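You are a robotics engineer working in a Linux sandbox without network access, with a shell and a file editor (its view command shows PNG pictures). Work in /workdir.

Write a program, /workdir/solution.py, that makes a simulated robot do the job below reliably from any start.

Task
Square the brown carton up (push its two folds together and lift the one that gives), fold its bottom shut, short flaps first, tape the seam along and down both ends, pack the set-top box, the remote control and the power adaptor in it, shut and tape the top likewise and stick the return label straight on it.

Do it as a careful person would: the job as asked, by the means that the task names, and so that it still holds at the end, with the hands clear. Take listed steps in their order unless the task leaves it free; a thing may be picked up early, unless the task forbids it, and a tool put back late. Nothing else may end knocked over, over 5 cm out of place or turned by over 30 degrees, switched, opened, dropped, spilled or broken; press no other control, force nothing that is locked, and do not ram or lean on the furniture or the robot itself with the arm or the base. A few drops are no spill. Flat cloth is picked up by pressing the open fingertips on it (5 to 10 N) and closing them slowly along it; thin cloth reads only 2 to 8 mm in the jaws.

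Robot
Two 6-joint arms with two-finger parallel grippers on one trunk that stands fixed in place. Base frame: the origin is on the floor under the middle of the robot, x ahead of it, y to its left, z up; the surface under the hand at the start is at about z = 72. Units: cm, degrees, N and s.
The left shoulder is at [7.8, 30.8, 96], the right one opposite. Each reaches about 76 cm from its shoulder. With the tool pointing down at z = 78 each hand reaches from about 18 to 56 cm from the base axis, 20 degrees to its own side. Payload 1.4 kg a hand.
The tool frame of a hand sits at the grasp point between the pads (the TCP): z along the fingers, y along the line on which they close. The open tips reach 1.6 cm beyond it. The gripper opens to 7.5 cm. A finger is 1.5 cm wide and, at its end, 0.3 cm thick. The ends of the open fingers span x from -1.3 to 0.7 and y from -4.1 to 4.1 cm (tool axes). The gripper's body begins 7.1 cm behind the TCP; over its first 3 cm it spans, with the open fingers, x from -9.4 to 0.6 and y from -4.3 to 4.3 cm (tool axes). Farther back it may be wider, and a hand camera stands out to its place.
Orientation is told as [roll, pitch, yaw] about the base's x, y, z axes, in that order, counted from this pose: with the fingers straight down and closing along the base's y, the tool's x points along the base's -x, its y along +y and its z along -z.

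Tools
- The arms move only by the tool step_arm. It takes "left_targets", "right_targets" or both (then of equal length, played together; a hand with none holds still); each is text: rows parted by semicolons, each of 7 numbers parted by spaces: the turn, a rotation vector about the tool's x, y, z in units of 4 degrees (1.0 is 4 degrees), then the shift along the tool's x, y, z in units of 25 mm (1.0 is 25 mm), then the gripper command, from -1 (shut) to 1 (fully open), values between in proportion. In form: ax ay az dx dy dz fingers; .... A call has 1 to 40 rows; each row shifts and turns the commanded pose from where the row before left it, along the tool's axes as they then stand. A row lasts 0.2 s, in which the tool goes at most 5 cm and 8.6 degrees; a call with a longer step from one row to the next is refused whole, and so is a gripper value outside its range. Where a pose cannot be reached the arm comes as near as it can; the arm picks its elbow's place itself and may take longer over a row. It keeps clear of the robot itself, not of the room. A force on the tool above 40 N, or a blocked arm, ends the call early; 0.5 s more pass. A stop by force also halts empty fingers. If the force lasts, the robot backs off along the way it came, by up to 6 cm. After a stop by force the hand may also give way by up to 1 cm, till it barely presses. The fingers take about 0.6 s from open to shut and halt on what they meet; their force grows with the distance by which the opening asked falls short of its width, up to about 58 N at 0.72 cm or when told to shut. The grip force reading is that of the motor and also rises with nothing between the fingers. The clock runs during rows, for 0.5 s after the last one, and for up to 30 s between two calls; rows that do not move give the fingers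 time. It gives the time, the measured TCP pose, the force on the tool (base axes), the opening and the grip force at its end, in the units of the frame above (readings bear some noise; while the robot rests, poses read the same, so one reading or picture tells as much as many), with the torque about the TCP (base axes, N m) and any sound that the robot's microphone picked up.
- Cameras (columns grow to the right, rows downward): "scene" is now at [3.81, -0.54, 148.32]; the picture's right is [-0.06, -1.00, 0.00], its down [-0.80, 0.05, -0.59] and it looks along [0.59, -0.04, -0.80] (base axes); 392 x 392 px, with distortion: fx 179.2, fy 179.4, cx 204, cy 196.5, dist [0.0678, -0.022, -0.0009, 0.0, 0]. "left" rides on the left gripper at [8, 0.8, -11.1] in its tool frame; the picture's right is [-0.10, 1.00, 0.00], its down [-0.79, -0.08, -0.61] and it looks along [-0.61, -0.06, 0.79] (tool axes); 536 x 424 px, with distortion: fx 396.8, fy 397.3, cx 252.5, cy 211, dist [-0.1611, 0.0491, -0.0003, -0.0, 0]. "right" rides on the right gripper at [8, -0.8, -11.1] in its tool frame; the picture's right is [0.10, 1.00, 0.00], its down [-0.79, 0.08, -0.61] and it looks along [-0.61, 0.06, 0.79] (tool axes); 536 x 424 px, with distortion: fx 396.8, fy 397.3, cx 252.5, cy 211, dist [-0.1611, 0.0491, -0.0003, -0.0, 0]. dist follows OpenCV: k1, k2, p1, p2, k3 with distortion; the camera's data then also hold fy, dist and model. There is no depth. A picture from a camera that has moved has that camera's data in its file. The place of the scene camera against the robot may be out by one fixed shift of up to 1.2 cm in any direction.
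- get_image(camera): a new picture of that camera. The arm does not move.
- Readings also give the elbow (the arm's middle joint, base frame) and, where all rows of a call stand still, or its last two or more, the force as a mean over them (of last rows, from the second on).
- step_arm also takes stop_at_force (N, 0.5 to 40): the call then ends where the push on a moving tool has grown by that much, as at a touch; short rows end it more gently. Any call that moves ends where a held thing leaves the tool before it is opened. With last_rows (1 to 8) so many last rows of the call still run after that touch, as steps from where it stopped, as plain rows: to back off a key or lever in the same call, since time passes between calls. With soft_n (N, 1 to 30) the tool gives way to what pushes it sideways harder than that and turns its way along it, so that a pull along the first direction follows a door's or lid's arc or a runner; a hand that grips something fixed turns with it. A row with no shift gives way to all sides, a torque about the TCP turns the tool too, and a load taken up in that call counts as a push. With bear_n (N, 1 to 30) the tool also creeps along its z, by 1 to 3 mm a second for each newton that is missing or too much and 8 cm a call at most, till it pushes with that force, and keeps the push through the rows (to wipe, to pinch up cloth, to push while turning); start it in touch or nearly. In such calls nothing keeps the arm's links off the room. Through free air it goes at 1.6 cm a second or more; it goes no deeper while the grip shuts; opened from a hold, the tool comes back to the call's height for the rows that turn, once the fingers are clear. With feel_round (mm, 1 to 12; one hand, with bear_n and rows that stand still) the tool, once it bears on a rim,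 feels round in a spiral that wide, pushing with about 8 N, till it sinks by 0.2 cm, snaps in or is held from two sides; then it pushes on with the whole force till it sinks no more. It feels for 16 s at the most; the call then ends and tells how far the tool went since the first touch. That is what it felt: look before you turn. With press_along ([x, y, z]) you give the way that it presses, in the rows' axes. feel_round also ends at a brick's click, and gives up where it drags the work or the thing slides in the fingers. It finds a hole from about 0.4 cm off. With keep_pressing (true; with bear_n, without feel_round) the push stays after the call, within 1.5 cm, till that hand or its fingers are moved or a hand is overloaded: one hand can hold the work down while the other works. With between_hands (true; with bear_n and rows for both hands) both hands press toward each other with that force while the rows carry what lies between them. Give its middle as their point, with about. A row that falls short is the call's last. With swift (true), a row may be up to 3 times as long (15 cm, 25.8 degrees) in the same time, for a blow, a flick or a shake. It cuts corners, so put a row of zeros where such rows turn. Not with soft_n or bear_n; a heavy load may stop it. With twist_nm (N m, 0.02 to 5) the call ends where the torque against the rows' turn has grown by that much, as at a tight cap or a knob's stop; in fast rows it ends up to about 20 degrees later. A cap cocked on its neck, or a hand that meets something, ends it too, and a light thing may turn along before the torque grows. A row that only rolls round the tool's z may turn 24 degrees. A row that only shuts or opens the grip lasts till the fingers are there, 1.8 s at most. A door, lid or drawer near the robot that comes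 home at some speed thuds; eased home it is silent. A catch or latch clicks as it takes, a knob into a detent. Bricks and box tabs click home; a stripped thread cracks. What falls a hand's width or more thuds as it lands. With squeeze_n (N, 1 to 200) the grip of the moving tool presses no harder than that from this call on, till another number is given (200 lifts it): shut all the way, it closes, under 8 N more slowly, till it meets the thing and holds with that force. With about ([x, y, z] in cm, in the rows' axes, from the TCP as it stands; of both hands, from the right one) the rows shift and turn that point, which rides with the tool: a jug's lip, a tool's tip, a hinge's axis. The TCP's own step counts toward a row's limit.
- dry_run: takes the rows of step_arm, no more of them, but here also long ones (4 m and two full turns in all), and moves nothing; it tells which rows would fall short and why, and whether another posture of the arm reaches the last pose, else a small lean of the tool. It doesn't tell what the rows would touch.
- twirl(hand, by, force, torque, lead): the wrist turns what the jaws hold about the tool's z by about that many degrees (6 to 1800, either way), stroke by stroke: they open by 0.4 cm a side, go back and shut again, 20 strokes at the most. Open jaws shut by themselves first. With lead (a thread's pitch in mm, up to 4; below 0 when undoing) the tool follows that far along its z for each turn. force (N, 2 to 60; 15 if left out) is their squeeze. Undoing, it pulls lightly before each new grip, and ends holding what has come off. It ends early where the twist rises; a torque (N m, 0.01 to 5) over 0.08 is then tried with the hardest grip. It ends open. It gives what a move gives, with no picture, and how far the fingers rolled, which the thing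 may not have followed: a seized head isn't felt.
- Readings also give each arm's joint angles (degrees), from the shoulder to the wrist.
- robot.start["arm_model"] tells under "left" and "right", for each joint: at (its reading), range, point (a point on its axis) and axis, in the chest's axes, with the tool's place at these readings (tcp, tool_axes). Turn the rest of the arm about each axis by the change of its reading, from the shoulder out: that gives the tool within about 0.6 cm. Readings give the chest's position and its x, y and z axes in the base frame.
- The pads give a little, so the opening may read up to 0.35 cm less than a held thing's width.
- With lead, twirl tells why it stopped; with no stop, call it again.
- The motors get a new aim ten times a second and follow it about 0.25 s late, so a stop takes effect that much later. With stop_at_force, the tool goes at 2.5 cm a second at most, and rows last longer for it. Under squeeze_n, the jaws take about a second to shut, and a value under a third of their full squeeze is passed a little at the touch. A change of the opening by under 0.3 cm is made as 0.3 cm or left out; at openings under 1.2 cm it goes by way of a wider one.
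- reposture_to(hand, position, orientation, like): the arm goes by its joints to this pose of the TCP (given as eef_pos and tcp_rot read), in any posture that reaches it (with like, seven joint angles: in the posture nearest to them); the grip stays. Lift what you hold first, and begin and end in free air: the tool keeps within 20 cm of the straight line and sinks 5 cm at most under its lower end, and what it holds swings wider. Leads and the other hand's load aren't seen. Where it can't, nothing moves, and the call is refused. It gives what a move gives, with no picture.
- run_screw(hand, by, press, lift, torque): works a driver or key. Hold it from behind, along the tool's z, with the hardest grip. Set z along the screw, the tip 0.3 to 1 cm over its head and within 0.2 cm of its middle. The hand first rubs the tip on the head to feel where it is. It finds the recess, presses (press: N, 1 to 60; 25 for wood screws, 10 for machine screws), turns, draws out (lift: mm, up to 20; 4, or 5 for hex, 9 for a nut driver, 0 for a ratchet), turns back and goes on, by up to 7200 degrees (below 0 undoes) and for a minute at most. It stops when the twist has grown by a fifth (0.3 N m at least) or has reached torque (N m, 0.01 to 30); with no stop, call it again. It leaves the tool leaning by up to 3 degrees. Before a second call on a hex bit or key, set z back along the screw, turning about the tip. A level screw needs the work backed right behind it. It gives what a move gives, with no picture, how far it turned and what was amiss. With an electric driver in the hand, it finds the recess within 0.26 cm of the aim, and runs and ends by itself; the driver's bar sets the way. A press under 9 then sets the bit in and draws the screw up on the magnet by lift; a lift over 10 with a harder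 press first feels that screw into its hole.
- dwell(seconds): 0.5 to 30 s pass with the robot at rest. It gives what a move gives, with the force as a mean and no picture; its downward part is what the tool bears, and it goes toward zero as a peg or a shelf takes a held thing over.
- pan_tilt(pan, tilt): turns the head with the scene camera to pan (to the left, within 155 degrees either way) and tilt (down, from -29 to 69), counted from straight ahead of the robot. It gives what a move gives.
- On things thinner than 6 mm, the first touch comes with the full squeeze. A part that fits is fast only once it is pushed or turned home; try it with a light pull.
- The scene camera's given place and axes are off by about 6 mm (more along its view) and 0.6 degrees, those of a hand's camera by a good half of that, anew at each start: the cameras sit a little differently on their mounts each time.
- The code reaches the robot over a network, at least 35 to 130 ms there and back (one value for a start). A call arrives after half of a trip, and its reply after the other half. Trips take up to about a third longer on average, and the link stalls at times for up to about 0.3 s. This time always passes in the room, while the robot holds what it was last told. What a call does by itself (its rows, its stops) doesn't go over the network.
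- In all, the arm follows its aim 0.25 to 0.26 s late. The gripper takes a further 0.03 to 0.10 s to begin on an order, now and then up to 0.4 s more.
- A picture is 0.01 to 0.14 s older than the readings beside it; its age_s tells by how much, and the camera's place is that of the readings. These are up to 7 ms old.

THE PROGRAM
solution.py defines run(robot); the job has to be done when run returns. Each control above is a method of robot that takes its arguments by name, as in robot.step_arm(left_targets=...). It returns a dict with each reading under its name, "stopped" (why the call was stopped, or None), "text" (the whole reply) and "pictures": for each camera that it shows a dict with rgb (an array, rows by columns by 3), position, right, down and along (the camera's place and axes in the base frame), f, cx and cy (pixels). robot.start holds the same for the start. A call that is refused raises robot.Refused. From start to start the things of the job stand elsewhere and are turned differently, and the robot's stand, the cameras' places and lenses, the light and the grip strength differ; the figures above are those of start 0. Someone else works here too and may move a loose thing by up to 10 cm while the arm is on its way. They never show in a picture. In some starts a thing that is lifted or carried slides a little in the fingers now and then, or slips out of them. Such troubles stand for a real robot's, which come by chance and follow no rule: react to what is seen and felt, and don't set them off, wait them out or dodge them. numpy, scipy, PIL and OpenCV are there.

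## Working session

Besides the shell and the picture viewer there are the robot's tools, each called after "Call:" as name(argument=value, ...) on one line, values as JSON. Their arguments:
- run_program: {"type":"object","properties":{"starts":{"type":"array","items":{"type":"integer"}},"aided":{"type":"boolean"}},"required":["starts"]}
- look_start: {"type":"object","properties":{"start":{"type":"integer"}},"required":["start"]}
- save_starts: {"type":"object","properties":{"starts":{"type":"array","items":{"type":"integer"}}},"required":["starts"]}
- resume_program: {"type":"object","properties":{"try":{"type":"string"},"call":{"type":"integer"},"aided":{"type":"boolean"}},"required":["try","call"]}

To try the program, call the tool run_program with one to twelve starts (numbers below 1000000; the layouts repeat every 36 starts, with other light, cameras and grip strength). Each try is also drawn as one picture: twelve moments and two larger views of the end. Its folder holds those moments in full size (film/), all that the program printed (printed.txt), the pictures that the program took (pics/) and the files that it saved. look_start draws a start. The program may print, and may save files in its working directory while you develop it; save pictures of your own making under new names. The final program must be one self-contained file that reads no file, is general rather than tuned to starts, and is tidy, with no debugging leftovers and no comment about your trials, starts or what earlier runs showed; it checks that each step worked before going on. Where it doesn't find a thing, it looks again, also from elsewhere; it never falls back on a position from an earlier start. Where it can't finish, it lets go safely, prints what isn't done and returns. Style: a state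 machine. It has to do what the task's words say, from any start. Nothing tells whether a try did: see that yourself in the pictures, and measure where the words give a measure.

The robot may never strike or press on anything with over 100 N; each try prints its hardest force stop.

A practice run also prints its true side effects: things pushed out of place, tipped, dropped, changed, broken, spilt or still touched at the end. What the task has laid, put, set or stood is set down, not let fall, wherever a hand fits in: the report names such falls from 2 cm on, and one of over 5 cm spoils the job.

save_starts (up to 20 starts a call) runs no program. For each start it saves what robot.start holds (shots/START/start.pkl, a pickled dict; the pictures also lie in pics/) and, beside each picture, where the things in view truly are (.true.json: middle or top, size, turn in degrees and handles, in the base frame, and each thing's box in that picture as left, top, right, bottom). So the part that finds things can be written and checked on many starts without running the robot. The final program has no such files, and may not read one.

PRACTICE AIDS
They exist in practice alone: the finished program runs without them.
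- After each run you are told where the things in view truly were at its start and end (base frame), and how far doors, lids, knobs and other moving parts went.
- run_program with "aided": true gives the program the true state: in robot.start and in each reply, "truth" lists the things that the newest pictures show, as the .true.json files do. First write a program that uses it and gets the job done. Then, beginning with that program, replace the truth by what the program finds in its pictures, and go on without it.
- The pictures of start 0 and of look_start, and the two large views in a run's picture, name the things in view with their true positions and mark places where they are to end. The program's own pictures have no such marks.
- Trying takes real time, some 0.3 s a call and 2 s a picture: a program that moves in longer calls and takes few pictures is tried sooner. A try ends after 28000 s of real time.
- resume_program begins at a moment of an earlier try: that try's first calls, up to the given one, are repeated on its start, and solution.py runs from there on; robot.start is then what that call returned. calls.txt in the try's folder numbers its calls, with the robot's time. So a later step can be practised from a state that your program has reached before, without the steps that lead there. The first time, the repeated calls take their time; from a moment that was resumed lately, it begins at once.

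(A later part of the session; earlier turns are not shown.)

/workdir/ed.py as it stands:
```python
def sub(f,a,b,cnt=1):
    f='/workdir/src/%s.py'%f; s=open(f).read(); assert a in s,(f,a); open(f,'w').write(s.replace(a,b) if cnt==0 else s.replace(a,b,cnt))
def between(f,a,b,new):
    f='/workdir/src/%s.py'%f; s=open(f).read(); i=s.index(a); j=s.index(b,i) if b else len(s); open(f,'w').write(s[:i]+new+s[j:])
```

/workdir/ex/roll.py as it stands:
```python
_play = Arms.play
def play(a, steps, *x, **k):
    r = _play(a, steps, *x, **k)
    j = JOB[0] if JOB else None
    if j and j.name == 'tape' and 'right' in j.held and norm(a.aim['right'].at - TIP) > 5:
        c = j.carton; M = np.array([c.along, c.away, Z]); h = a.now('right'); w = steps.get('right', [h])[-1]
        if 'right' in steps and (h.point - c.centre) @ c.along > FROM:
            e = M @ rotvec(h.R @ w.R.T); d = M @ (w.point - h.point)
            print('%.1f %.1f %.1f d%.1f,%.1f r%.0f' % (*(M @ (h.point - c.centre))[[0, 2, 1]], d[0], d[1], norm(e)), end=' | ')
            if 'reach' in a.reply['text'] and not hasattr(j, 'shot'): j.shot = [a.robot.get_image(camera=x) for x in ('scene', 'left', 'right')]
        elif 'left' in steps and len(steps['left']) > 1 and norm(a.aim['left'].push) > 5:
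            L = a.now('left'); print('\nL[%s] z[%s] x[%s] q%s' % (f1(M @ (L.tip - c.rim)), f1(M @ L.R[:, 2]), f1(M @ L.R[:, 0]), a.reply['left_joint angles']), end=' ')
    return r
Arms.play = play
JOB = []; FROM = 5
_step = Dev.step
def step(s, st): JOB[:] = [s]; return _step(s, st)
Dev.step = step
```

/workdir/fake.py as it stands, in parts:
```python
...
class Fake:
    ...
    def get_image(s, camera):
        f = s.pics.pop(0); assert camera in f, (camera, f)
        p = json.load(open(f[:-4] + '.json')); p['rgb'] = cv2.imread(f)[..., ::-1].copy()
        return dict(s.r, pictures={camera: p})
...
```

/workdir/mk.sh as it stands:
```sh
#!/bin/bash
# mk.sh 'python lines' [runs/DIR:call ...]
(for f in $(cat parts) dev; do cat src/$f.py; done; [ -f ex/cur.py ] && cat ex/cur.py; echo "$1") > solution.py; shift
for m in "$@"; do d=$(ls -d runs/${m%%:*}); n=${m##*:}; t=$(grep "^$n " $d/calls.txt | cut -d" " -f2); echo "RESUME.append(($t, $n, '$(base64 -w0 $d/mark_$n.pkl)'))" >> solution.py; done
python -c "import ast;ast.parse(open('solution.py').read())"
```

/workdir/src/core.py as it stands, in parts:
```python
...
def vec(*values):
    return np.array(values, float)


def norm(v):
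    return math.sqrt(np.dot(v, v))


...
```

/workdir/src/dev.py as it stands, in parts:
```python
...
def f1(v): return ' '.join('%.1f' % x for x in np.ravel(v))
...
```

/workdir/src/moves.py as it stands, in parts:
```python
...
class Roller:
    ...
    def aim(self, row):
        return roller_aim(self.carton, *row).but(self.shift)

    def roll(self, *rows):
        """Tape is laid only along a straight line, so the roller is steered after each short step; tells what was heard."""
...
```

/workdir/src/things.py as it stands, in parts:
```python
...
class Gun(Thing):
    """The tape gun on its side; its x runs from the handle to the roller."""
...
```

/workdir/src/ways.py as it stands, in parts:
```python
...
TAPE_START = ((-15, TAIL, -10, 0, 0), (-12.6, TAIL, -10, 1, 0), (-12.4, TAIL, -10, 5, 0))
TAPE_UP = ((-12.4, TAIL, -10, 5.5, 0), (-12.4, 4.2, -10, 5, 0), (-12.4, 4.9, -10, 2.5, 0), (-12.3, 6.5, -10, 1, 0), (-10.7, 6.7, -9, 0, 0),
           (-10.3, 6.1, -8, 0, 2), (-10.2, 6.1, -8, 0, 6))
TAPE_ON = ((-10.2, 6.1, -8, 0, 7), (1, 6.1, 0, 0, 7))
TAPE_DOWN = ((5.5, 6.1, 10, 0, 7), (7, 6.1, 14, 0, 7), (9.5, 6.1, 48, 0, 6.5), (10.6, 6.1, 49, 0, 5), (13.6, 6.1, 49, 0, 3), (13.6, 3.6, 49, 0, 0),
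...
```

Call:
run_program(starts=[2,7,9,10,16,25], aided=true)

```text
start 2: the program ran to its end; ended at 405 s after 204 calls; force stops 0; side effects: none; picture: runs/144_start2/film.png
truly, at the start (base frame, cm): set-top box middle [27.1, 12.0, 73.4], turned 79.0 degrees; brown carton inside top [35.9, -13.5, 79.8], turned -89.0 degrees; remote control middle [44.3, 14.0, 73.0], turned -1.0 degrees; power adaptor middle [38.8, 6.1, 73.5], turned -13.0 degrees; return label middle [58.0, 9.2, 79.5], turned -99.0 degrees; brown carton front bottom flap middle [31.4, -13.6, 72.2], turned to 0.0 degrees (shut 90.0, open 0.0); brown carton left bottom flap middle [31.8, -10.1, 72.8], turned to 0.0 degrees (shut 90.0, open 0.0); brown carton back bottom flap middle [31.7, -28.6, 73.1], turned to 0.0 degrees (shut 90.0, open 0.0); brown carton left wall middle [40.0, -9.9, 72.8], turned to 2.0 degrees (shut 90.0, open 0.0); brown carton back wall middle [40.3, -28.4, 73.1], turned to 178.0 degrees (shut 90.0, open 0.0); brown carton left top flap middle [48.3, -9.8, 72.8], turned to 0.0 degrees (shut 90.0, open 0.0); brown carton front top flap middle [48.7, -13.3, 72.2], turned to 0.0 degrees (shut 90.0, open 0.0); brown carton back top flap middle [48.9, -28.3, 73.1], turned to 0.0 degrees (shut 90.0, open 0.0); blue tape gun middle [44.7, -49.7, 74.9], turned 7.0 degrees
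truly, at the end (base frame, cm): brown carton middle [46.0, -17.1, 84.4], turned -31.0 degrees; set-top box middle [27.1, 12.0, 73.4], turned 79.0 degrees; brown carton inside top [50.0, -10.6, 88.6], turned -31.0 degrees; remote control middle [44.3, 14.0, 73.0], turned -1.0 degrees; power adaptor middle [38.8, 6.1, 73.5], turned -13.0 degrees; return label middle [58.0, 9.2, 79.5], turned -99.0 degrees; blue tape gun middle [42.9, -58.9, 74.9], turned 16.0 degrees; brown carton front bottom flap middle [46.3, -16.7, 93.0], turned to 7.2 degrees (shut 90.0, open 0.0); brown carton front top flap middle [46.0, -17.2, 75.8], turned to -1.0 degrees (shut 90.0, open 0.0)
truly, parts that move: brown carton front bottom flap turns from 90 (shut) to 0 (open) degrees: 0 at the start, -0.1 to 21.5 on the way, 7.2 at the end; brown carton left bottom flap turns from 90 (shut) to 0 (open) degrees: 0 at the start, 0 to 157.6 on the way, 95.6 at the end; brown carton back bottom flap turns from 90 (shut) to 0 (open) degrees: 0 at the start, 0 to 90.4 on the way, 53.3 at the end; brown carton left wall turns from 90 (shut) to 0 (open) degrees: 2 at the start, 2 to 135 on the way, 87.4 at the end; brown carton back wall turns from 90 (shut) to 0 (open) degrees: 178 at the start, 45 to 178 on the way, 92.6 at the end; brown carton left top flap turns from 90 (shut) to 0 (open) degrees: 0 at the start, 0 to 0 on the way, -0 at the end; brown carton front top flap turns from 90 (shut) to 0 (open) degrees: 0 at the start, -1.5 to 2 on the way, -1 at the end; brown carton back top flap turns from 90 (shut) to 0 (open) degrees: 0 at the start, 0 to 8.3 on the way, 1.4 at the end
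gauge -1.2 -0.9
40 stow_gun; 59 make_room: flat e[-1.0 -1.3 1.0] w2
71 make_room: flat e[0.1 0.1 -0.6] w2
73 square: T0 @39,-16,88 e[0.3 0.2 -0.1 -0.5] w93/93 f-,0,0,0
96 tumble: T0 @43,-17,85 e[0.7 0.1 -4.6 -2.7] w87/94 f-,0,0,0
109 tumble: T1 @43,-17,89 e[0.5 0.1 0.0 1.5] w87/86 f-,0,0,0
111 fetch_gun; lag-0.1>152 133 fold_short: T1 @43,-17,88 e[0.9 0.1 0.0 2.0] w89/90 f-,93,0,0
lag-0.3>90 a long flap does not go down
156 fold_long: ?
fold_short: the carton is out of reach
191 fold_short: ?
fold_short: the carton is out of reach
195 fold_short: ?
fold_short: the carton is out of reach
199 fold_short: ?
fold_short: the carton is out of reach
gave up
203 fold_short: ?
Not done: shut and tape its bottom

start 7: the program ran to its end; ended at 938 s after 577 calls; force stops 0; side effects: none; picture: runs/144_start7/film.png
truly, at the start (base frame, cm): brown carton middle [48.5, -9.6, 72.2], turned -100.0 degrees; set-top box middle [45.8, 9.5, 73.4], turned 164.0 degrees; brown carton inside top [44.4, -8.9, 79.8], turned -100.0 degrees; remote control middle [60.8, 17.8, 73.0], turned 33.0 degrees; power adaptor middle [64.4, 5.8, 73.5], turned 103.0 degrees; return label middle [73.9, 13.3, 79.5], turned -89.0 degrees; brown carton front bottom flap middle [40.0, -8.2, 72.2], turned to 0.0 degrees (shut 90.0, open 0.0); brown carton back bottom flap middle [37.5, -22.9, 73.1], turned to 0.0 degrees (shut 90.0, open 0.0); brown carton left bottom flap middle [41.0, -4.8, 72.8], turned to 0.0 degrees (shut 90.0, open 0.0); brown carton back wall middle [46.0, -24.4, 73.1], turned to 178.0 degrees (shut 90.0, open 0.0); brown carton left wall middle [49.1, -6.2, 72.8], turned to 2.0 degrees (shut 90.0, open 0.0); brown carton front top flap middle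 [57.0, -11.1, 72.2], turned to 0.0 degrees (shut 90.0, open 0.0); brown carton back top flap middle [54.5, -25.9, 73.1], turned to 0.0 degrees (shut 90.0, open 0.0); brown carton left top flap middle [57.2, -7.6, 72.8], turned to 0.0 degrees (shut 90.0, open 0.0); blue tape gun middle [58.7, -42.3, 74.9], turned 8.0 degrees
truly, at the end (base frame, cm): brown carton middle [51.4, -14.3, 77.0], turned -96.0 degrees; remote control middle [48.0, -14.1, 73.7], turned -93.0 degrees; power adaptor middle [61.9, 5.3, 73.5], turned 103.0 degrees; return label middle [73.9, 13.3, 79.5], turned -89.0 degrees; brown carton left wall middle [44.9, -2.7, 77.0], turned to 87.4 degrees (shut 90.0, open 0.0); brown carton left top flap middle [44.9, -2.7, 85.2], turned to -0.0 degrees (shut 90.0, open 0.0); label feeder middle [77.2, 13.4, 75.7], turned -89.0 degrees; brown carton left bottom flap middle [44.7, -6.6, 72.6], turned to 90.0 degrees (shut 90.0, open 0.0); brown carton front top flap middle [51.5, -14.3, 85.6], turned to -1.1 degrees (shut 90.0, open 0.0); brown carton front bottom flap middle [47.6, -13.9, 72.2], turned to 90.3 degrees (shut 90.0, open 0.0); brown carton back wall middle [36.1, -13.4, 77.0], turned to 92.6 degrees (shut 90.0, open 0.0); brown carton back top flap middle [36.1, -13.4, 85.6], turned to 0.2 degrees (shut 90.0, open 0.0); brown carton right bottom flap middle [42.8, -21.2, 72.6], turned to 90.0 degrees (shut 90.0, open 0.0); brown carton right top flap middle [42.6, -25.0, 85.2], turned to -0.0 degrees (shut 90.0, open 0.0); blue tape gun middle [46.5, -55.9, 74.9], turned 27.0 degrees; brown carton right wall middle [42.6, -25.0, 77.0], turned to 87.4 degrees (shut 90.0, open 0.0)
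truly, parts that move: brown carton front bottom flap turns from 90 (shut) to 0 (open) degrees: 0 at the start, 0 to 90.5 on the way, 90.3 at the end; brown carton back bottom flap turns from 90 (shut) to 0 (open) degrees: 0 at the start, 0 to 90.4 on the way, 90 at the end; brown carton left bottom flap turns from 90 (shut) to 0 (open) degrees: 0 at the start, 0 to 157.5 on the way, 90 at the end; brown carton back wall turns from 90 (shut) to 0 (open) degrees: 178 at the start, 45 to 178 on the way, 92.6 at the end; brown carton left wall turns from 90 (shut) to 0 (open) degrees: 2 at the start, 2 to 135 on the way, 87.4 at the end; brown carton front top flap turns from 90 (shut) to 0 (open) degrees: 0 at the start, -1.1 to 2.7 on the way, -1.1 at the end; brown carton back top flap turns from 90 (shut) to 0 (open) degrees: 0 at the start, -0.4 to 1.2 on the way, 0.2 at the end; brown carton left top flap turns from 90 (shut) to 0 (open) degrees: 0 at the start, 0 to 0 on the way, -0 at the end
gauge 1.2 -1.0
40 stow_gun; 62 make_room: flat e[-0.8 -1.6 4.0] w2
74 make_room: flat e[0.0 0.1 -0.6] w2
76 square: T0 @52,-13,85 e[0.2 0.2 -0.1 -0.3] w93/93 f-,0,-,0
102 tumble: T0 @47,-9,95 e[0.8 -0.1 -4.6 -2.5] w88/96 f-,0,0,-
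118 tumble: T1 @46,-9,99 e[0.1 0.4 0.0 1.3] w88/87 f-,0,0,-
120 fetch_gun; lag-0.0>152 148 fold_short: T1 @46,-9,98 e[0.4 0.5 0.0 2.5] w87/90 f-,98,0,-
lag-0.2>90 173 fold_long: T1 @46,-16,142 e[-0.5 0.1 0.0 3.2] w87/90 f96,92,53,-
STOP 266 row 6 (left hand): the arm was blocked (hand on something outside)
#267 snap; tape: an arm was stopped
211 tape: T1 @47,-15,138 e[0.2 0.5 0.0 -0.4] w87/90 f96,92,90,-
#354 snap; 277 tape: T1 @47,-15,138 e[-0.3 1.3 0.0 -1.0] w87/90 f96,-,90,90
357 check_tape: T1 @47,-16,141 e[0.1 0.1 0.0 1.9] w87/90 f96,-,90,-
367 tumble: T1 @51,-11,95 e[0.3 -0.3 4.7 -0.8] w87/90 f-,-,-,-
396 tumble: T2 @47,-15,85 e[0.7 0.1 2.8 0.8] w87/90 f-,-0,-,1
411 tumble: T3 @46,-15,86 e[0.2 0.2 0.2 2.0] w87/90 f-,-0,-,1
413 pack: T3 @46,-15,87 e[1.5 0.1 0.2 2.5] w87/90 f-0,-0,-1,0 set[0.2 -3.4 2.1 0]
471 pack: T3 @45,-15,85 e[0.4 0.1 0.2 1.0] w87/90 f-0,-0,-1,0 set[0.5 -2.8 2.1 -1] rem[0.0 3.8 1.7 2]
pack: the power adaptor is not to be seen
526 pack: T3 @45,-15,86 e[0.3 0.2 0.2 2.1] w87/90 f-,-0,-,0 set[0.4 -2.7 2.1 -2] rem[-0.1 4.0 1.7 1]
pack: the power adaptor is not to be seen
545 pack: T3 @45,-15,86 e[0.4 0.2 0.2 2.1] w87/90 f-,-0,-,0 set[0.4 -2.7 2.1 -2] rem[-0.1 3.9 1.7 1]
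pack: the power adaptor is not to be seen
gave up
567 pack: T3 @45,-15,86 e[0.3 0.1 0.2 2.0] w87/90 f-0,-,-1,0 set[0.4 -2.7 2.1 -2] rem[-0.1 4.0 1.7 1]
Not done: pack the power adaptor

start 9: the program ran to its end; ended at 1286 s after 760 calls; force stops 0; side effects: none; picture: runs/144_start9/film.png
truly, at the start (base frame, cm): set-top box middle [32.6, 0.6, 73.4], turned -174.0 degrees; brown carton inside top [33.0, -16.5, 79.8], turned -93.0 degrees; remote control middle [51.5, 3.6, 73.0], turned 1.0 degrees; power adaptor middle [56.7, -8.9, 73.5], turned -148.0 degrees; return label middle [62.5, 3.6, 79.5], turned -91.0 degrees; brown carton back wall middle [36.3, -31.7, 73.1], turned to 178.0 degrees (shut 90.0, open 0.0); brown carton back top flap middle [44.9, -32.2, 73.1], turned to 0.0 degrees (shut 90.0, open 0.0); brown carton back bottom flap middle [27.7, -31.2, 73.1], turned to 0.0 degrees (shut 90.0, open 0.0); brown carton front top flap middle [45.8, -17.2, 72.2], turned to 0.0 degrees (shut 90.0, open 0.0); brown carton left wall middle [37.4, -13.2, 72.8], turned to 2.0 degrees (shut 90.0, open 0.0); brown carton front bottom flap middle [28.5, -16.3, 72.2], turned to 0.0 degrees (shut 90.0, open 0.0); brown carton left top flap middle [45.6, -13.7, 72.8], turned to 0.0 degrees (shut 90.0, open 0.0); brown carton left bottom flap middle [29.1, -12.8, 72.8], turned to 0.0 degrees (shut 90.0, open 0.0); blue tape gun middle [50.4, -52.5, 74.9], turned 23.0 degrees; carton leaflet middle [81.0, -29.5, 85.3], turned -86.0 degrees
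truly, at the end (base frame, cm): return label middle [44.2, -21.3, 82.0], turned -134.0 degrees; blue tape gun middle [50.1, -52.7, 74.9], turned 23.0 degrees; brown carton back wall middle [41.7, -24.5, 77.0], turned to 92.5 degrees (shut 90.0, open 0.0); brown carton back top flap middle [44.3, -21.8, 81.8], turned to 90.1 degrees (shut 90.0, open 0.0); brown carton right wall middle [54.8, -26.5, 77.0], turned to 87.5 degrees (shut 90.0, open 0.0); brown carton left top flap middle [41.4, -13.6, 80.9], turned to 97.1 degrees (shut 90.0, open 0.0); brown carton front top flap middle [49.1, -15.7, 81.8], turned to 90.0 degrees (shut 90.0, open 0.0); brown carton left wall middle [38.6, -11.1, 77.0], turned to 87.5 degrees (shut 90.0, open 0.0)
truly, parts that move: brown carton back wall turns from 90 (shut) to 0 (open) degrees: 178 at the start, 45 to 178 on the way, 92.5 at the end; brown carton back top flap turns from 90 (shut) to 0 (open) degrees: 0 at the start, 0 to 90.5 on the way, 90.1 at the end; brown carton back bottom flap turns from 90 (shut) to 0 (open) degrees: 0 at the start, -2.4 to 90.4 on the way, 89.9 at the end; brown carton front top flap turns from 90 (shut) to 0 (open) degrees: 0 at the start, -0.1 to 90.5 on the way, 90 at the end; brown carton left wall turns from 90 (shut) to 0 (open) degrees: 2 at the start, 2 to 135 on the way, 87.5 at the end; brown carton front bottom flap turns from 90 (shut) to 0 (open) degrees: 0 at the start, -2 to 90.4 on the way, 90 at the end; brown carton left top flap turns from 90 (shut) to 0 (open) degrees: 0 at the start, 0 to 159.8 on the way, 97.1 at the end; brown carton left bottom flap turns from 90 (shut) to 0 (open) degrees: 0 at the start, 0 to 153.6 on the way, 89.7 at the end
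gauge -1.9 -1.1
40 stow_gun; 64 make_room: flat e[0.0 0.0 -1.1] w2
93 make_room: flat e[1.0 -0.6 0.0] w2
104 make_room: flat e[0.0 -0.0 -0.8] w2
106 square: T0 @43,-18,89 e[0.3 0.0 -0.1 -0.1] w93/94 f-,0,0,0
131 tumble: T0 @43,-17,85 e[0.7 0.2 -4.6 -5.0] w85/95 f-,0,0,0
146 tumble: T1 @43,-17,91 e[0.4 0.1 0.0 1.5] w85/84 f-,0,0,0
148 fetch_gun; lag-0.0>152 177 fold_short: T1 @43,-17,91 e[0.7 0.3 0.0 2.5] w90/90 f94,92,-0,-2
lag-0.3>90 204 fold_long: T1 @44,-17,142 e[-0.3 0.3 0.0 1.7] w87/90 f93,92,53,53
#313 snap; 243 tape: T1 @45,-17,140 e[-0.6 1.9 0.0 -4.3] w87/90 f93,92,90,90
316 check_tape: T1 @46,-20,147 e[0.2 -0.2 0.0 2.7] w87/90 f93,92,90,90
325 tumble: T1 @45,-15,95 e[0.3 0.5 4.7 -1.3] w88/90 f-,90,-,-
372 tumble: T2 @45,-15,85 e[0.7 0.2 2.8 0.1] w88/90 f-,-0,-,1
386 tumble: T3 @45,-15,88 e[0.2 0.2 0.2 2.7] w88/90 f-,-0,-,1
388 pack: T3 @45,-15,85 e[1.8 -0.1 0.2 0.5] w88/90 f-0,-0,-0,0 set[-0.8 -3.7 2.1 2]
443 pack: T3 @44,-15,86 e[0.7 -0.0 0.2 1.0] w88/90 f-0,-0,-0,0 set[-0.8 -3.2 2.1 1] rem[0.5 3.5 1.7 2]
499 pack: T3 @43,-15,87 e[0.3 0.0 0.2 1.8] w88/90 f-0,-0,-0,0 set[-0.8 -2.8 2.1 0] rem[0.4 3.9 1.7 1] pow[0.3 -3.8 5.0 -89]
533 pack: T3 @43,-15,87 e[0.3 0.1 0.2 1.8] w88/90 f-,-0,-,0 set[-0.8 -2.8 2.1 0] rem[0.4 3.9 1.7 1] pow[0.3 -3.8 5.0 -89]
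lag-0.1>152 534 fold_short: T3 @43,-15,87 e[0.2 0.1 0.2 2.0] w88/90 f-,95,-,1
lag-0.0>90 556 fold_long: T3 @44,-19,137 e[-0.3 0.2 0.2 1.7] w88/90 f97,95,53,53
#671 snap; 597 tape: T3 @45,-19,137 e[-0.0 0.9 0.2 -0.1] w88/90 f97,95,90,90
674 check_tape: T3 @45,-20,138 e[0.3 -0.0 0.2 1.7] w88/90 f97,95,90,90
684 peel; 697 stick; 719 press: L[0.1 -3.5 5.0] y-1 t0
737 return_gun; The carton is packed, taped and labelled.

start 10: the program ran to its end; ended at 1445 s after 823 calls; force stops 1, the hardest at 40 N; side effects: none; picture: runs/144_start10/film.png
truly, at the start (base frame, cm): brown carton middle [48.2, -8.1, 72.2], turned -96.0 degrees; set-top box middle [36.4, 12.4, 73.4], turned -87.0 degrees; brown carton inside top [44.0, -7.7, 79.8], turned -96.0 degrees; remote control middle [48.0, 18.3, 73.0], turned -9.0 degrees; power adaptor middle [47.3, 10.8, 73.5], turned -167.0 degrees; return label middle [66.5, 14.2, 79.5], turned -108.0 degrees; brown carton back bottom flap middle [38.1, -22.1, 73.1], turned to 0.0 degrees (shut 90.0, open 0.0); brown carton back wall middle [46.7, -23.0, 73.1], turned to 178.0 degrees (shut 90.0, open 0.0); brown carton front bottom flap middle [39.6, -7.2, 72.2], turned to 0.0 degrees (shut 90.0, open 0.0); brown carton left bottom flap middle [40.4, -3.8, 72.8], turned to 0.0 degrees (shut 90.0, open 0.0); brown carton left wall middle [48.6, -4.6, 72.8], turned to 2.0 degrees (shut 90.0, open 0.0); brown carton back top flap middle [55.3, -23.9, 73.1], turned to 0.0 degrees (shut 90.0, open 0.0); brown carton front top flap middle [56.8, -9.0, 72.2], turned to 0.0 degrees (shut 90.0, open 0.0); brown carton left top flap middle [56.8, -5.4, 72.8], turned to 0.0 degrees (shut 90.0, open 0.0); blue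 tape gun middle [51.0, -45.2, 74.9], turned 25.0 degrees
truly, at the end (base frame, cm): brown carton middle [51.7, -14.4, 77.0], turned -46.0 degrees; return label middle [44.6, -23.5, 82.0], turned -136.0 degrees; brown carton back wall middle [41.0, -25.5, 77.0], turned to 92.5 degrees (shut 90.0, open 0.0); blue tape gun middle [51.0, -45.1, 74.9], turned 24.0 degrees; brown carton back top flap middle [43.8, -22.8, 81.8], turned to 90.1 degrees (shut 90.0, open 0.0); brown carton left top flap middle [41.3, -14.5, 81.1], turned to 94.4 degrees (shut 90.0, open 0.0); brown carton front top flap middle [48.9, -17.0, 81.8], turned to 90.2 degrees (shut 90.0, open 0.0)
truly, parts that move: brown carton back bottom flap turns from 90 (shut) to 0 (open) degrees: 0 at the start, -1.5 to 90.4 on the way, 90 at the end; brown carton back wall turns from 90 (shut) to 0 (open) degrees: 178 at the start, 45 to 178 on the way, 92.5 at the end; brown carton front bottom flap turns from 90 (shut) to 0 (open) degrees: 0 at the start, -1.7 to 90.4 on the way, 90 at the end; brown carton left bottom flap turns from 90 (shut) to 0 (open) degrees: 0 at the start, 0 to 153.7 on the way, 89.7 at the end; brown carton left wall turns from 90 (shut) to 0 (open) degrees: 2 at the start, 2 to 135 on the way, 87.5 at the end; brown carton back top flap turns from 90 (shut) to 0 (open) degrees: 0 at the start, 0 to 90.4 on the way, 90.1 at the end; brown carton front top flap turns from 90 (shut) to 0 (open) degrees: 0 at the start, -0.3 to 90.4 on the way, 90.2 at the end; brown carton left top flap turns from 90 (shut) to 0 (open) degrees: 0 at the start, 0 to 155.8 on the way, 94.4 at the end
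gauge -0.8 0.3
40 stow_gun; 60 make_room: flat e[-1.1 -1.5 1.0] w2
72 make_room: flat e[0.0 -0.1 -0.1] w2
74 square: T0 @46,-10,90 e[0.2 0.0 -0.1 0.2] w93/93 f-,0,-,0
96 tumble: T0 @43,-17,85 e[0.1 -0.1 -4.6 -3.3] w85/92 f-,0,0,0
109 tumble: T1 @43,-17,90 e[0.3 0.1 0.0 1.3] w85/84 f-,0,0,0
111 fetch_gun; lag0.1>152 136 fold_short: T1 @43,-17,89 e[0.9 0.2 0.0 0.9] w88/90 f-,90,-0,-2
lag-0.2>90 160 fold_long: T1 @44,-17,144 e[-0.7 -0.2 0.0 4.3] w87/90 f93,91,53,53
#238 snap; tape: the gun has met something
199 tape: T1 @45,-17,139 e[0.6 0.3 0.0 0.4] w87/90 f93,90,53,53
#315 snap; 248 tape: T1 @45,-17,139 e[0.2 0.8 0.0 -0.9] w88/90 f93,90,90,90
318 check_tape: T1 @45,-18,142 e[-0.0 -0.2 0.0 2.8] w88/90 f93,90,90,90
327 tumble: T1 @45,-15,95 e[-0.4 0.0 4.7 0.4] w88/90 f-,-,-,-
357 tumble: T2 @45,-15,85 e[0.2 -0.1 2.8 3.0] w88/90 f-,-0,-,1
371 tumble: T3 @45,-15,85 e[0.3 0.0 0.2 3.2] w88/90 f-,-0,-,1
373 pack: T3 @45,-15,83 e[1.2 -0.2 0.2 0.9] w88/90 f1,-0,0,1 set[0.0 -3.2 2.1 -0]
STOP 442 row 5 (left hand): the held thing left the tool
pack: an arm was stopped
425 pack: T3 @44,-15,86 e[0.3 0.1 0.2 3.4] w88/90 f-,-0,-,1 set[-0.0 -2.2 2.1 -3]
447 pack: T3 @45,-15,85 e[0.5 -0.0 0.2 2.9] w88/90 f1,-0,0,1 set[-0.1 -3.0 2.1 1] rem[0.0 3.8 1.7 1]
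502 pack: T3 @45,-15,84 e[0.4 -0.3 0.2 1.6] w88/90 f1,-0,1,0 set[0.1 -3.0 2.1 2] rem[0.4 3.8 1.7 2] pow[0.8 -3.0 5.0 90]
547 pack: T3 @45,-15,84 e[0.4 -0.3 0.2 1.6] w88/90 f-,-0,-,0 set[0.1 -3.0 2.1 2] rem[0.4 3.8 1.7 2] pow[0.8 -3.0 5.0 90]
lag-0.1>152 548 fold_short: T3 @44,-15,87 e[0.2 0.2 0.2 4.4] w88/90 f-,90,-,1
lag-0.3>90 569 fold_long: T3 @45,-19,136 e[-0.5 0.2 0.2 1.8] w88/90 f95,90,53,53
#634 snap, rip; STOP 656 row 6 (left hand): force at 40 N
#657 snap; tape: an arm was stopped
605 tape: T3 @46,-19,134 e[0.5 0.6 0.2 -0.4] w88/90 f95,91,90,90
#697 snap, rip; #739 snap; 666 tape: T3 @46,-19,135 e[0.1 0.5 0.2 1.4] w88/90 f94,-,90,90
742 check_tape: T3 @46,-20,135 e[0.1 -0.1 0.2 1.5] w88/90 f94,-,90,90
751 peel; 770 stick; 787 press: L[-1.3 -3.7 5.0] y0 t0
803 return_gun; The carton is packed, taped and labelled.

start 16: the program ran to its end; ended at 248 s after 149 calls; force stops 0; side effects: none; picture: runs/144_start16/film.png
truly, at the start (base frame, cm): brown carton middle [44.7, -26.7, 72.2], turned 1.0 degrees; set-top box middle [35.2, -2.7, 73.4], turned 25.0 degrees; brown carton inside top [44.7, -30.9, 79.8], turned 1.0 degrees; remote control middle [35.8, 10.9, 73.0], turned 17.0 degrees; power adaptor middle [53.5, -8.4, 73.5], turned -162.0 degrees; return label middle [52.4, 8.6, 79.5], turned -90.0 degrees; brown carton left bottom flap middle [41.2, -35.0, 72.8], turned to 0.0 degrees (shut 90.0, open 0.0); brown carton left wall middle [41.2, -26.7, 72.8], turned to 2.0 degrees (shut 90.0, open 0.0); brown carton front bottom flap middle [44.8, -35.3, 72.2], turned to 0.0 degrees (shut 90.0, open 0.0); brown carton left top flap middle [41.1, -18.5, 72.8], turned to 0.0 degrees (shut 90.0, open 0.0); brown carton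 front top flap middle [44.6, -18.1, 72.2], turned to 0.0 degrees (shut 90.0, open 0.0); brown carton back bottom flap middle [59.7, -35.2, 73.1], turned to 0.0 degrees (shut 90.0, open 0.0); brown carton back wall middle [59.7, -26.6, 73.1], turned to 178.0 degrees (shut 90.0, open 0.0); blue tape gun middle [52.7, -53.0, 74.9], turned 19.0 degrees; brown carton back top flap middle [59.6, -17.9, 73.1], turned to 0.0 degrees (shut 90.0, open 0.0)
truly, at the end (base frame, cm): set-top box middle [36.0, -57.3, 73.4], turned -3.0 degrees; brown carton inside top [44.7, -30.9, 79.8], turned 1.0 degrees; power adaptor middle [29.1, -65.3, 73.5], turned -179.0 degrees; return label middle [52.4, 8.6, 79.5], turned -90.0 degrees; brown carton back wall middle [59.7, -26.6, 73.1], turned to 178.0 degrees (shut 90.0, open 0.0); brown carton left wall middle [41.2, -26.7, 72.8], turned to 2.0 degrees (shut 90.0, open 0.0); brown carton left top flap middle [41.1, -18.5, 72.8], turned to 0.0 degrees (shut 90.0, open 0.0); brown carton back top flap middle [59.6, -17.9, 73.1], turned to 0.0 degrees (shut 90.0, open 0.0); brown carton back bottom flap middle [59.7, -35.2, 73.1], turned to 0.0 degrees (shut 90.0, open 0.0); brown carton left bottom flap middle [41.2, -35.0, 72.8], turned to 0.0 degrees (shut 90.0, open 0.0); brown carton front bottom flap middle [44.8, -35.3, 72.2], turned to 0.0 degrees (shut 90.0, open 0.0); carton leaflet middle [81.7, -26.0, 85.3], turned -87.0 degrees; label feeder middle [55.7, 8.6, 75.7], turned -90.0 degrees; blue tape gun middle [54.3, -63.2, 74.9], turned 15.0 degrees
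truly, parts that move: brown carton left bottom flap turns from 90 (shut) to 0 (open) degrees: 0 at the start, 0 to 0 on the way, 0 at the end; brown carton left wall turns from 90 (shut) to 0 (open) degrees: 2 at the start, 2 to 2 on the way, 2 at the end; brown carton front bottom flap turns from 90 (shut) to 0 (open) degrees: 0 at the start, 0 to 0 on the way, 0 at the end; brown carton left top flap turns from 90 (shut) to 0 (open) degrees: 0 at the start, 0 to 0 on the way, 0 at the end; brown carton front top flap turns from 90 (shut) to 0 (open) degrees: 0 at the start, 0 to 0 on the way, 0 at the end; brown carton back bottom flap turns from 90 (shut) to 0 (open) degrees: 0 at the start, 0 to 0 on the way, 0 at the end; brown carton back wall turns from 90 (shut) to 0 (open) degrees: 178 at the start, 178 to 178 on the way, 178 at the end; brown carton back top flap turns from 90 (shut) to 0 (open) degrees: 0 at the start, 0 to 0 on the way, 0 at the end
gauge 1.0 -0.5
40 stow_gun; 67 make_room: flat e[0.0 -0.0 -0.8] w2
92 make_room: flat e[-0.0 -0.0 -0.6] w2
#118 left  the arm would meet the other arm; short by; #128 right the arm would meet the other arm; short by; make_room: an arm was stopped
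115 make_room: flat e[-0.1 -0.1 -0.5] w2
#134 left  the arm would meet the other arm; short by; make_room: an arm was stopped on its way
131 make_room: flat e[-0.0 0.0 -0.7] w2
#140 left  the arm would meet the other arm; short by; make_room: an arm was stopped on its way
137 make_room: flat e[0.0 -0.0 -0.6] w2
#148 left  the arm would meet the other arm; short by; make_room: an arm was stopped on its way
gave up
145 make_room: flat e[-0.0 -0.0 -0.7] w2
Not done: square the carton up

start 25: the program ran to its end; ended at 568 s after 311 calls; force stops 0; side effects: rt carton back bottom is still touched; rt carton front bottom is still touched; rt gun is still touched; picture: runs/144_start25/film.png
truly, at the start (base frame, cm): brown carton middle [50.3, -9.9, 72.2], turned -79.0 degrees; set-top box middle [47.8, 10.9, 73.4], turned 116.0 degrees; brown carton inside top [46.2, -10.7, 79.8], turned -79.0 degrees; remote control middle [46.2, 22.4, 73.0], turned -160.0 degrees; power adaptor middle [69.9, -10.1, 73.5], turned -78.0 degrees; return label middle [59.5, 13.8, 79.5], turned -106.0 degrees; brown carton front bottom flap middle [41.9, -11.5, 72.2], turned to 0.0 degrees (shut 90.0, open 0.0); brown carton left bottom flap middle [41.6, -8.0, 72.8], turned to 0.0 degrees (shut 90.0, open 0.0); brown carton back bottom flap middle [44.8, -26.3, 73.1], turned to 0.0 degrees (shut 90.0, open 0.0); brown carton left wall middle [49.6, -6.4, 72.8], turned to 2.0 degrees (shut 90.0, open 0.0); brown carton back wall middle [53.2, -24.6, 73.1], turned to 178.0 degrees (shut 90.0, open 0.0); brown carton left top flap middle [57.7, -4.8, 72.8], turned to 0.0 degrees (shut 90.0, open 0.0); brown carton front top flap middle [58.8, -8.2, 72.2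], turned to 0.0 degrees (shut 90.0, open 0.0); brown carton back top flap middle [61.7, -22.9, 73.1], turned to 0.0 degrees (shut 90.0, open 0.0)
truly, at the end (base frame, cm): brown carton middle [40.3, -21.0, 84.4], turned -42.0 degrees; set-top box middle [47.8, 10.9, 73.4], turned 116.0 degrees; brown carton inside top [45.4, -15.3, 88.6], turned -42.0 degrees; remote control middle [46.2, 22.4, 73.0], turned -160.0 degrees; power adaptor middle [69.8, -10.2, 73.5], turned -78.0 degrees; brown carton left bottom flap middle [40.1, -10.6, 88.5], turned to 94.2 degrees (shut 90.0, open 0.0); brown carton left wall middle [37.4, -8.0, 84.4], turned to 87.4 degrees (shut 90.0, open 0.0); blue tape gun middle [52.7, -37.5, 103.0], turned 108.0 degrees; brown carton front bottom flap middle [42.9, -18.1, 89.2], turned to 90.4 degrees (shut 90.0, open 0.0); brown carton back bottom flap middle [48.5, -12.8, 89.2], turned to 90.4 degrees (shut 90.0, open 0.0); brown carton back wall middle [51.1, -10.0, 84.4], turned to 92.6 degrees (shut 90.0, open 0.0); brown carton left top flap middle [37.4, -8.0, 76.1], turned to 0.0 degrees (shut 90.0, open 0.0); brown carton right bottom flap middle [51.3, -20.3, 88.6], turned to 93.6 degrees (shut 90.0, open 0.0); brown carton front top flap middle [40.3, -20.9, 75.8], turned to 0.8 degrees (shut 90.0, open 0.0); brown carton right wall middle [54.0, -22.9, 84.4], turned to 87.4 degrees (shut 90.0, open 0.0); brown carton right top flap middle [54.0, -23.0, 76.2], turned to -0.0 degrees (shut 90.0, open 0.0)
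truly, parts that move: brown carton front bottom flap turns from 90 (shut) to 0 (open) degrees: 0 at the start, -2 to 90.4 on the way, 90.4 at the end; brown carton left bottom flap turns from 90 (shut) to 0 (open) degrees: 0 at the start, 0 to 154.9 on the way, 94.2 at the end; brown carton back bottom flap turns from 90 (shut) to 0 (open) degrees: 0 at the start, -2.1 to 90.4 on the way, 90.4 at the end; brown carton left wall turns from 90 (shut) to 0 (open) degrees: 2 at the start, 2 to 135 on the way, 87.4 at the end; brown carton back wall turns from 90 (shut) to 0 (open) degrees: 178 at the start, 45 to 178 on the way, 92.6 at the end; brown carton left top flap turns from 90 (shut) to 0 (open) degrees: 0 at the start, 0 to 0 on the way, 0 at the end; brown carton front top flap turns from 90 (shut) to 0 (open) degrees: 0 at the start, -0.3 to 2.2 on the way, 0.8 at the end; brown carton back top flap turns from 90 (shut) to 0 (open) degrees: 0 at the start, -0.2 to 2.2 on the way, 1.2 at the end
gauge 1.2 0.3
40 stow_gun; make_room: the power adaptor has been moved
67 make_room: ?
79 make_room: flat e[4.7 5.2 31.8] w2
make_room: the power adaptor has been moved
94 make_room: flat e[-0.0 -0.2 -0.1] w2
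104 make_room: flat e[0.1 -1.8 8.0] w2
116 make_room: flat e[-0.0 -0.2 -0.6] w2
square: a finger has slipped off its fold
118 square: flat e[0.9 4.3 -7.7] w2
136 square: T0 @50,-18,89 e[0.2 -0.1 -0.1 0.3] w93/95 f-,0,0,0
161 tumble: T0 @47,-11,85 e[0.4 0.1 -4.6 -5.6] w82/95 f-,0,0,-
176 tumble: T1 @47,-11,91 e[0.0 0.0 0.0 0.2] w82/81 f-,0,0,-
178 fetch_gun; lag0.0>152 204 fold_short: T1 @47,-11,91 e[0.4 0.1 0.0 1.8] w87/90 f-,102,-0,-
lag-0.4>90 231 fold_long: T1 @47,-15,141 e[-0.4 -0.0 0.0 2.9] w87/90 f94,94,53,-
#311 snap; tape: the gun has met something
gave up
268 tape: T1 @47,-15,137 e[0.0 0.6 0.0 -0.6] w87/90 f94,94,90,90
Not done: shut and tape its bottom
```

```bash
cd /workdir; cat /tmp/dry0.txt /tmp/dry1.txt | cut -c1-420 | sed 's/| L1.2| ~1.9||/L/; s/f0.7| s45,-1[79],136\/0.[45] f0.9| T1.2/FT/g' | grep -E "TROUBLE|^(20|22|24|26|28|11|13|15|23|29|30|31|32|33|34) "; pgrep -f t_dry; sed 's/FROM = 5/FROM = -30/' ex/roll.py > ex/cur.py; ./mk.sh "STOP_AT=['check_tape']" 144_start25:268
```

```text
20  R38/2.5| L12/2.3>39,8| R14/0.4>39,-60| drag5||| t45,-11,85/0.5|| R38/1.5| FT R15/2.3|| t49,-15,95/0.5| t45,-15,85/1.5|| R0/0.8 P0.6| L12/0.3>39,6 R0/1.0 P0.7| R12/2.4 P0.4|| FT R15/2.3|| L0.9| ~1.9|| R30/1.8| 71s 878s
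22  R38/2.5| R0/2.5>29,-64| L12/1.0>50,6| drag19||| t43,-17,85/0.8|| R38/1.4| FT R15/1.5|| t45,-15,95/0.5| t45,-15,85/1.2|| R0/2.5 P0.6| R0/1.1 P0.7| L25/1.7>38,6 R12/1.7 P0.4|| f0.7| s45,-19,136/0.5 f0.9| T1.1 R15/1.5|L R38/2.1| 64s 879s
24  R30/2.5| drag10||| t45,-15,85/0.5|| R30/2.0| FT R15/1.9|| t45,-15,95/0.5| t45,-15,85/1.5|| L0/2.5>33,6 R0/2.5 P0.6| L8/0.9>36,4 R8/1.5 P0.9| L14/0.8>39,4 R14/1.3 P0.4|| FT R15/1.9|L R20/2.5| 86s 878s
26  R38/2.4| drag10||| t49,-9,85/0.6|| R30/0.4| f0.7| s49,-15,136/0.1 f1.0| T0.4 R15/2.2|| t53,-9,95/0.5| t49,-13,85/1.5|| drag4 drag4 drag4 drag4 TROUBLE pack the set-top box cannot be taken 299s 441s
28  R38/2.5||| t39,-17,85/1.0|| R38/2.5| FT R15/1.2|| t45,-19,95/0.5| t43,-19,85/1.2|| R0/1.4 P0.6| L8/0.5>30,2 R0/2.4 P0.7| L40/1.5>39,4 R12/1.5 P0.4|| f0.7| s45,-19,136/0.5 f0.9| T1.1 R15/1.2|| s39,-23,130/1.4 L1.0| ~1.7|| R38/2.0| 115s 850s
35  R38/2.5| R12/2.5>45,-62| drag5||| t45,-15,85/1.2|| TROUBLE fetch_gun the tape gun is out of reach 19s 136s
11  R20/2.2| drag18||| t43,-17,85/0.5|| R20/2.5| FT R15/1.5|| t45,-15,95/0.5| t45,-15,85/2.1|| L0/2.5>32,4 R0/1.4 P0.6| L40/2.5>35,4 R8/1.5 P0.9| L0/0.4>35,4 R14/1.4 P0.4|| FT R15/1.5|L R20/2.5| 173s 872s
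13  R20/2.5| drag19||| t45,-15,85/1.0|| R20/2.5| FT R15/1.6|| t45,-15,95/0.5| t43,-17,85/0.8|| R0/0.5 P0.6| L8/1.9>29,0 R8/1.3 P0.9| L14/0.3>32,2 R12/1.5 P0.4|| f0.7| s45,-19,136/0.5 f0.9| T1.1 R15/1.6|L R20/2.5| 62s 858s
15  R38/2.5| drag61| R25/1.9>51,-52| drag8||| t45,-15,85/1.2|| R38/2.2| FT R15/1.4|| t49,-11,95/0.5| t45,-15,85/1.4|| L40/2.5>39,6 R0/2.5 P0.6| R12/0.5>39,6 R0/1.0 P0.7| L40/0.7>39,8 R14/1.2 P0.4|| f0.7| s45,-9,142/0.5 s47,-11,142/0.5 f1.0| T0.5 R15/1.4|L R20/2.5| 315s 954s
23  R38/2.5| drag13||| t45,-15,85/0.5|| R30/0.6| FT R15/1.6|| t49,-15,95/0.5| t45,-15,85/2.1|| L8/0.3>38,4 R0/0.6 P0.6| L0/2.5>38,6 R8/1.5 P0.8| L25/0.4>38,8 R14/2.0 P0.4|| FT R15/1.6|L R30/1.6| 120s 881s
29  R30/2.5| drag23||| t45,-15,85/1.2|| R20/0.5| FT R15/1.6|| t45,-15,95/0.5| t45,-15,85/2.1|| L0/2.5>37,6 R0/1.6 P0.6| L40/2.5>34,4 R8/1.5 P0.9| L8/0.9>37,4 R14/1.3 P0.4|| FT R15/1.6|| L0.8| ~1.9|| R20/2.5| 68s 874s
30  R30/2.5| drag8||| t45,-15,85/1.2|| R30/1.9| FT R15/1.7|| t45,-15,95/0.5| t45,-15,85/2.1|| L14/0.7>33,4 R0/2.5 P0.6| L12/2.5>33,6 R0/1.9 P0.7| L0/2.5>33,4 R12/2.5 P0.4|| FT R15/1.7|L R20/2.5| 70s 885s
31  R38/2.5| drag15||| t45,-15,85/1.2|| R38/2.5| FT R15/2.0|| t45,-15,95/0.5| t45,-15,85/2.1|| L0/2.5>37,6 R0/1.6 P0.6| L0/2.5>34,4 R0/1.3 P0.7| L55/0.4>34,6 R12/1.4 P0.4|| FT R15/2.0|L R20/2.5| 63s 882s
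32  R20/2.5| drag11||| t45,-15,85/0.8|| R20/2.5| FT R15/1.5|| t45,-15,95/0.5| t45,-15,85/2.1|| L12/2.5>32,2 R0/2.0 P0.6| L40/0.4>32,2 R0/2.5 P0.7| drag12 L25/1.5>29,2 R14/1.9 P0.4|| f0.7| s43,-23,130/0.5 f0.9| T0.6 R15/1.5|| s45,-15,130/1.3 L1.1| ~2.0 ~1.6|| R20/2.5| 157s 909s
33  R30/2.5| R0/1.2>30,-62| drag14||| t39,-19,85/1.5|| R30/2.5| FT R15/1.6|| t45,-17,95/0.5| t45,-15,85/0.8|| R0/1.2 P0.6| R12/0.3 P0.3| R12/2.5 P0.4|| FT R15/1.6|| L1.0| ~1.9 ~1.5|| R20/1.6| 77s 842s
34  R38/2.5| drag12||| t43,-17,85/0.5|| R38/2.0| FT R15/1.9|| t45,-15,95/0.5| t45,-15,85/1.4|| R0/1.3 P0.6| L8/2.5>35,4 R8/1.5 P0.9| L12/0.5>32,4 R12/1.7 P0.4|| f0.7| s45,-19,136/0.4 f0.9| T1.0 R15/1.9|L R20/2.5| 57s 861s
```

Call:
resume_program(try="144_start25", call=268, aided=true)

```text
start 25: the program ran to its end; ended at 574 s after 48 calls; force stops 0; side effects: rt carton back bottom is still touched; rt carton front bottom is still touched; rt gun is still touched; picture: runs/145_start25/film.png
truly, at the start (base frame, cm): brown carton middle [50.3, -9.9, 72.2], turned -79.0 degrees; set-top box middle [47.8, 10.9, 73.4], turned 116.0 degrees; brown carton inside top [46.2, -10.7, 79.8], turned -79.0 degrees; remote control middle [46.2, 22.4, 73.0], turned -160.0 degrees; power adaptor middle [69.9, -10.1, 73.5], turned -78.0 degrees; return label middle [59.5, 13.8, 79.5], turned -106.0 degrees; brown carton front bottom flap middle [41.9, -11.5, 72.2], turned to 0.0 degrees (shut 90.0, open 0.0); brown carton left bottom flap middle [41.6, -8.0, 72.8], turned to 0.0 degrees (shut 90.0, open 0.0); brown carton back bottom flap middle [44.8, -26.3, 73.1], turned to 0.0 degrees (shut 90.0, open 0.0); brown carton left wall middle [49.6, -6.4, 72.8], turned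 to 2.0 degrees (shut 90.0, open 0.0); brown carton back wall middle [53.2, -24.6, 73.1], turned to 178.0 degrees (shut 90.0, open 0.0); brown carton left top flap middle [57.7, -4.8, 72.8], turned to 0.0 degrees (shut 90.0, open 0.0); brown carton front top flap middle [58.8, -8.2, 72.2], turned to 0.0 degrees (shut 90.0, open 0.0); brown carton back top flap middle [61.7, -22.9, 73.1], turned to 0.0 degrees (shut 90.0, open 0.0)
truly, at the end (base frame, cm): brown carton middle [40.3, -21.0, 84.4], turned -42.0 degrees; brown carton inside top [45.4, -15.3, 88.6], turned -42.0 degrees; power adaptor middle [69.8, -10.2, 73.5], turned -78.0 degrees; brown carton left bottom flap middle [40.1, -10.7, 88.5], turned to 94.3 degrees (shut 90.0, open 0.0); blue tape gun middle [52.4, -37.6, 103.3], turned 135.0 degrees; brown carton front bottom flap middle [42.8, -18.2, 89.2], turned to 90.4 degrees (shut 90.0, open 0.0); brown carton back bottom flap middle [48.5, -12.9, 89.2], turned to 90.4 degrees (shut 90.0, open 0.0); brown carton right bottom flap middle [51.2, -20.4, 88.6], turned to 93.6 degrees (shut 90.0, open 0.0); brown carton right wall middle [54.0, -23.0, 84.4], turned to 87.5 degrees (shut 90.0, open 0.0); brown carton right top flap middle [53.9, -23.0, 76.1], turned to -0.0 degrees (shut 90.0, open 0.0)
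truly, parts that move: brown carton front bottom flap turns from 90 (shut) to 0 (open) degrees: 0 at the start, -2 to 90.4 on the way, 90.4 at the end; brown carton left bottom flap turns from 90 (shut) to 0 (open) degrees: 0 at the start, 0 to 154.9 on the way, 94.3 at the end; brown carton back bottom flap turns from 90 (shut) to 0 (open) degrees: 0 at the start, -2.1 to 90.4 on the way, 90.4 at the end; brown carton left wall turns from 90 (shut) to 0 (open) degrees: 2 at the start, 2 to 135 on the way, 87.5 at the end; brown carton back wall turns from 90 (shut) to 0 (open) degrees: 178 at the start, 45 to 178 on the way, 92.6 at the end; brown carton left top flap turns from 90 (shut) to 0 (open) degrees: 0 at the start, 0 to 0 on the way, 0 at the end; brown carton front top flap turns from 90 (shut) to 0 (open) degrees: 0 at the start, -0.3 to 2.2 on the way, 0.9 at the end; brown carton back top flap turns from 90 (shut) to 0 (open) degrees: 0 at the start, -0.2 to 2.2 on the way, 1.2 at the end
-17.2 3.4 0.4 d0.2,-0.4 r1 | -15.2 1.0 0.4 d0.2,-0.4 r1 | -15.1 0.4 0.0 d0.1,-0.0 r0 | 
L[7.4 0.3 0.2] z[-0.6 0.0 -0.8] x[0.8 -0.0 -0.6] q[50.5, 31.5, 0.0, 86.6, 25.4, 97.7, 6.9] -13.4 0.2 -0.2 d-0.4,0.2 r1 | -13.3 0.4 0.2 d0.7,-0.1 r1 | -12.8 0.4 0.2 d0.4,-0.2 r1 | -12.9 0.4 0.1 d0.5,-0.3 r1 | -12.8 0.4 -0.3 d-0.0,0.1 r1 | -12.8 1.8 -0.4 d-0.1,0.3 r1 | -12.8 3.9 0.2 d-0.1,0.2 r0 | -13.1 4.5 0.2 d0.2,0.0 r1 | -13.1 6.1 0.1 d0.3,-0.1 r1 | -12.2 6.9 0.2 d1.0,-0.2 r2 | -13.0 5.8 0.0 d2.3,-0.2 r4 | -13.1 4.0 -1.2 d2.4,1.0 r5 | -13.1 2.6 -1.0 d2.5,1.4 r5 | -13.1 1.7 -0.8 d2.5,1.5 r5 | -13.2 0.1 -0.2 d2.5,1.8 r6 | -13.0 0.3 -0.2 d4.2,1.8 r8 | #315 snap; -15.1 5.9 -12.2 d0.1,0.1 r0 | tape: the gun has met something
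gave up
268 tape: T1 @47,-14,137 e[-0.1 0.8 0.0 -0.6] w88/90 f94,94,90,90
Not done: shut and tape its bottom
```

```bash
cd /workdir && cat > /tmp/e.py <<'E'
from ed import *
sub('ways','''(-10.7, 6.7, -9, 0, 0),
           (-10.3, 6.1, -8, 0, 2), (-10.2, 6.1, -8, 0, 6))
TAPE_ON = ((-10.2, 6.1, -8, 0, 7)''','''(-9.4, 6.7, -9, 0, 0),
           (-9, 6.1, -8, 0, 2), (-9, 6.1, -8, 0, 6))
TAPE_ON = ((-9, 6.1, -8, 0, 7)''')
E
python - < /tmp/e.py; python - <<'E'
s=open('/workdir/ex/roll.py').read().replace("FROM = 5","FROM = -30")
s=s.replace("""print('%.1f %.1f %.1f d%.1f,%.1f r%.0f' % (*(M @ (h.point - c.centre))[[0, 2, 1]], d[0], d[1], norm(e)), end=' | ')""",
"""print('%.1f %.1f %.1f d%.1f l%.0f L%s' % (*(M @ (h.point - c.centre))[[0, 2, 1]], d[0], math.degrees(math.asin(-(h.R @ Gun.TAPING.T)[:, 0] @ c.along)), ('%.0f' % norm(vec(*a.reply['left_force'])))), end='|')""")
s=s.replace("""elif 'left' in steps and len(steps['left']) > 1 and norm(a.aim['left'].push) > 5:""","""elif 'left' in steps and len(steps['left']) > 1 and (norm(a.aim['left'].push) > 5 or not r):""")
s=s.replace("""a.reply['left_joint angles']), end=' ')""","""np.round(a.reply['left_joint angles'])), 'F', f1(M @ vec(*a.reply['left_force'])), end=' ')
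            if not r: j.shot = [a.robot.get_image(camera=x) for x in ('scene', 'left', 'right')]""")
open('/workdir/ex/roll.py','w').write(s)
E
cp ex/roll.py ex/cur.py; ./mk.sh "STOP_AT=['check_tape']" 144_start10:605 144_start7:211
```

```text
(no output)
```

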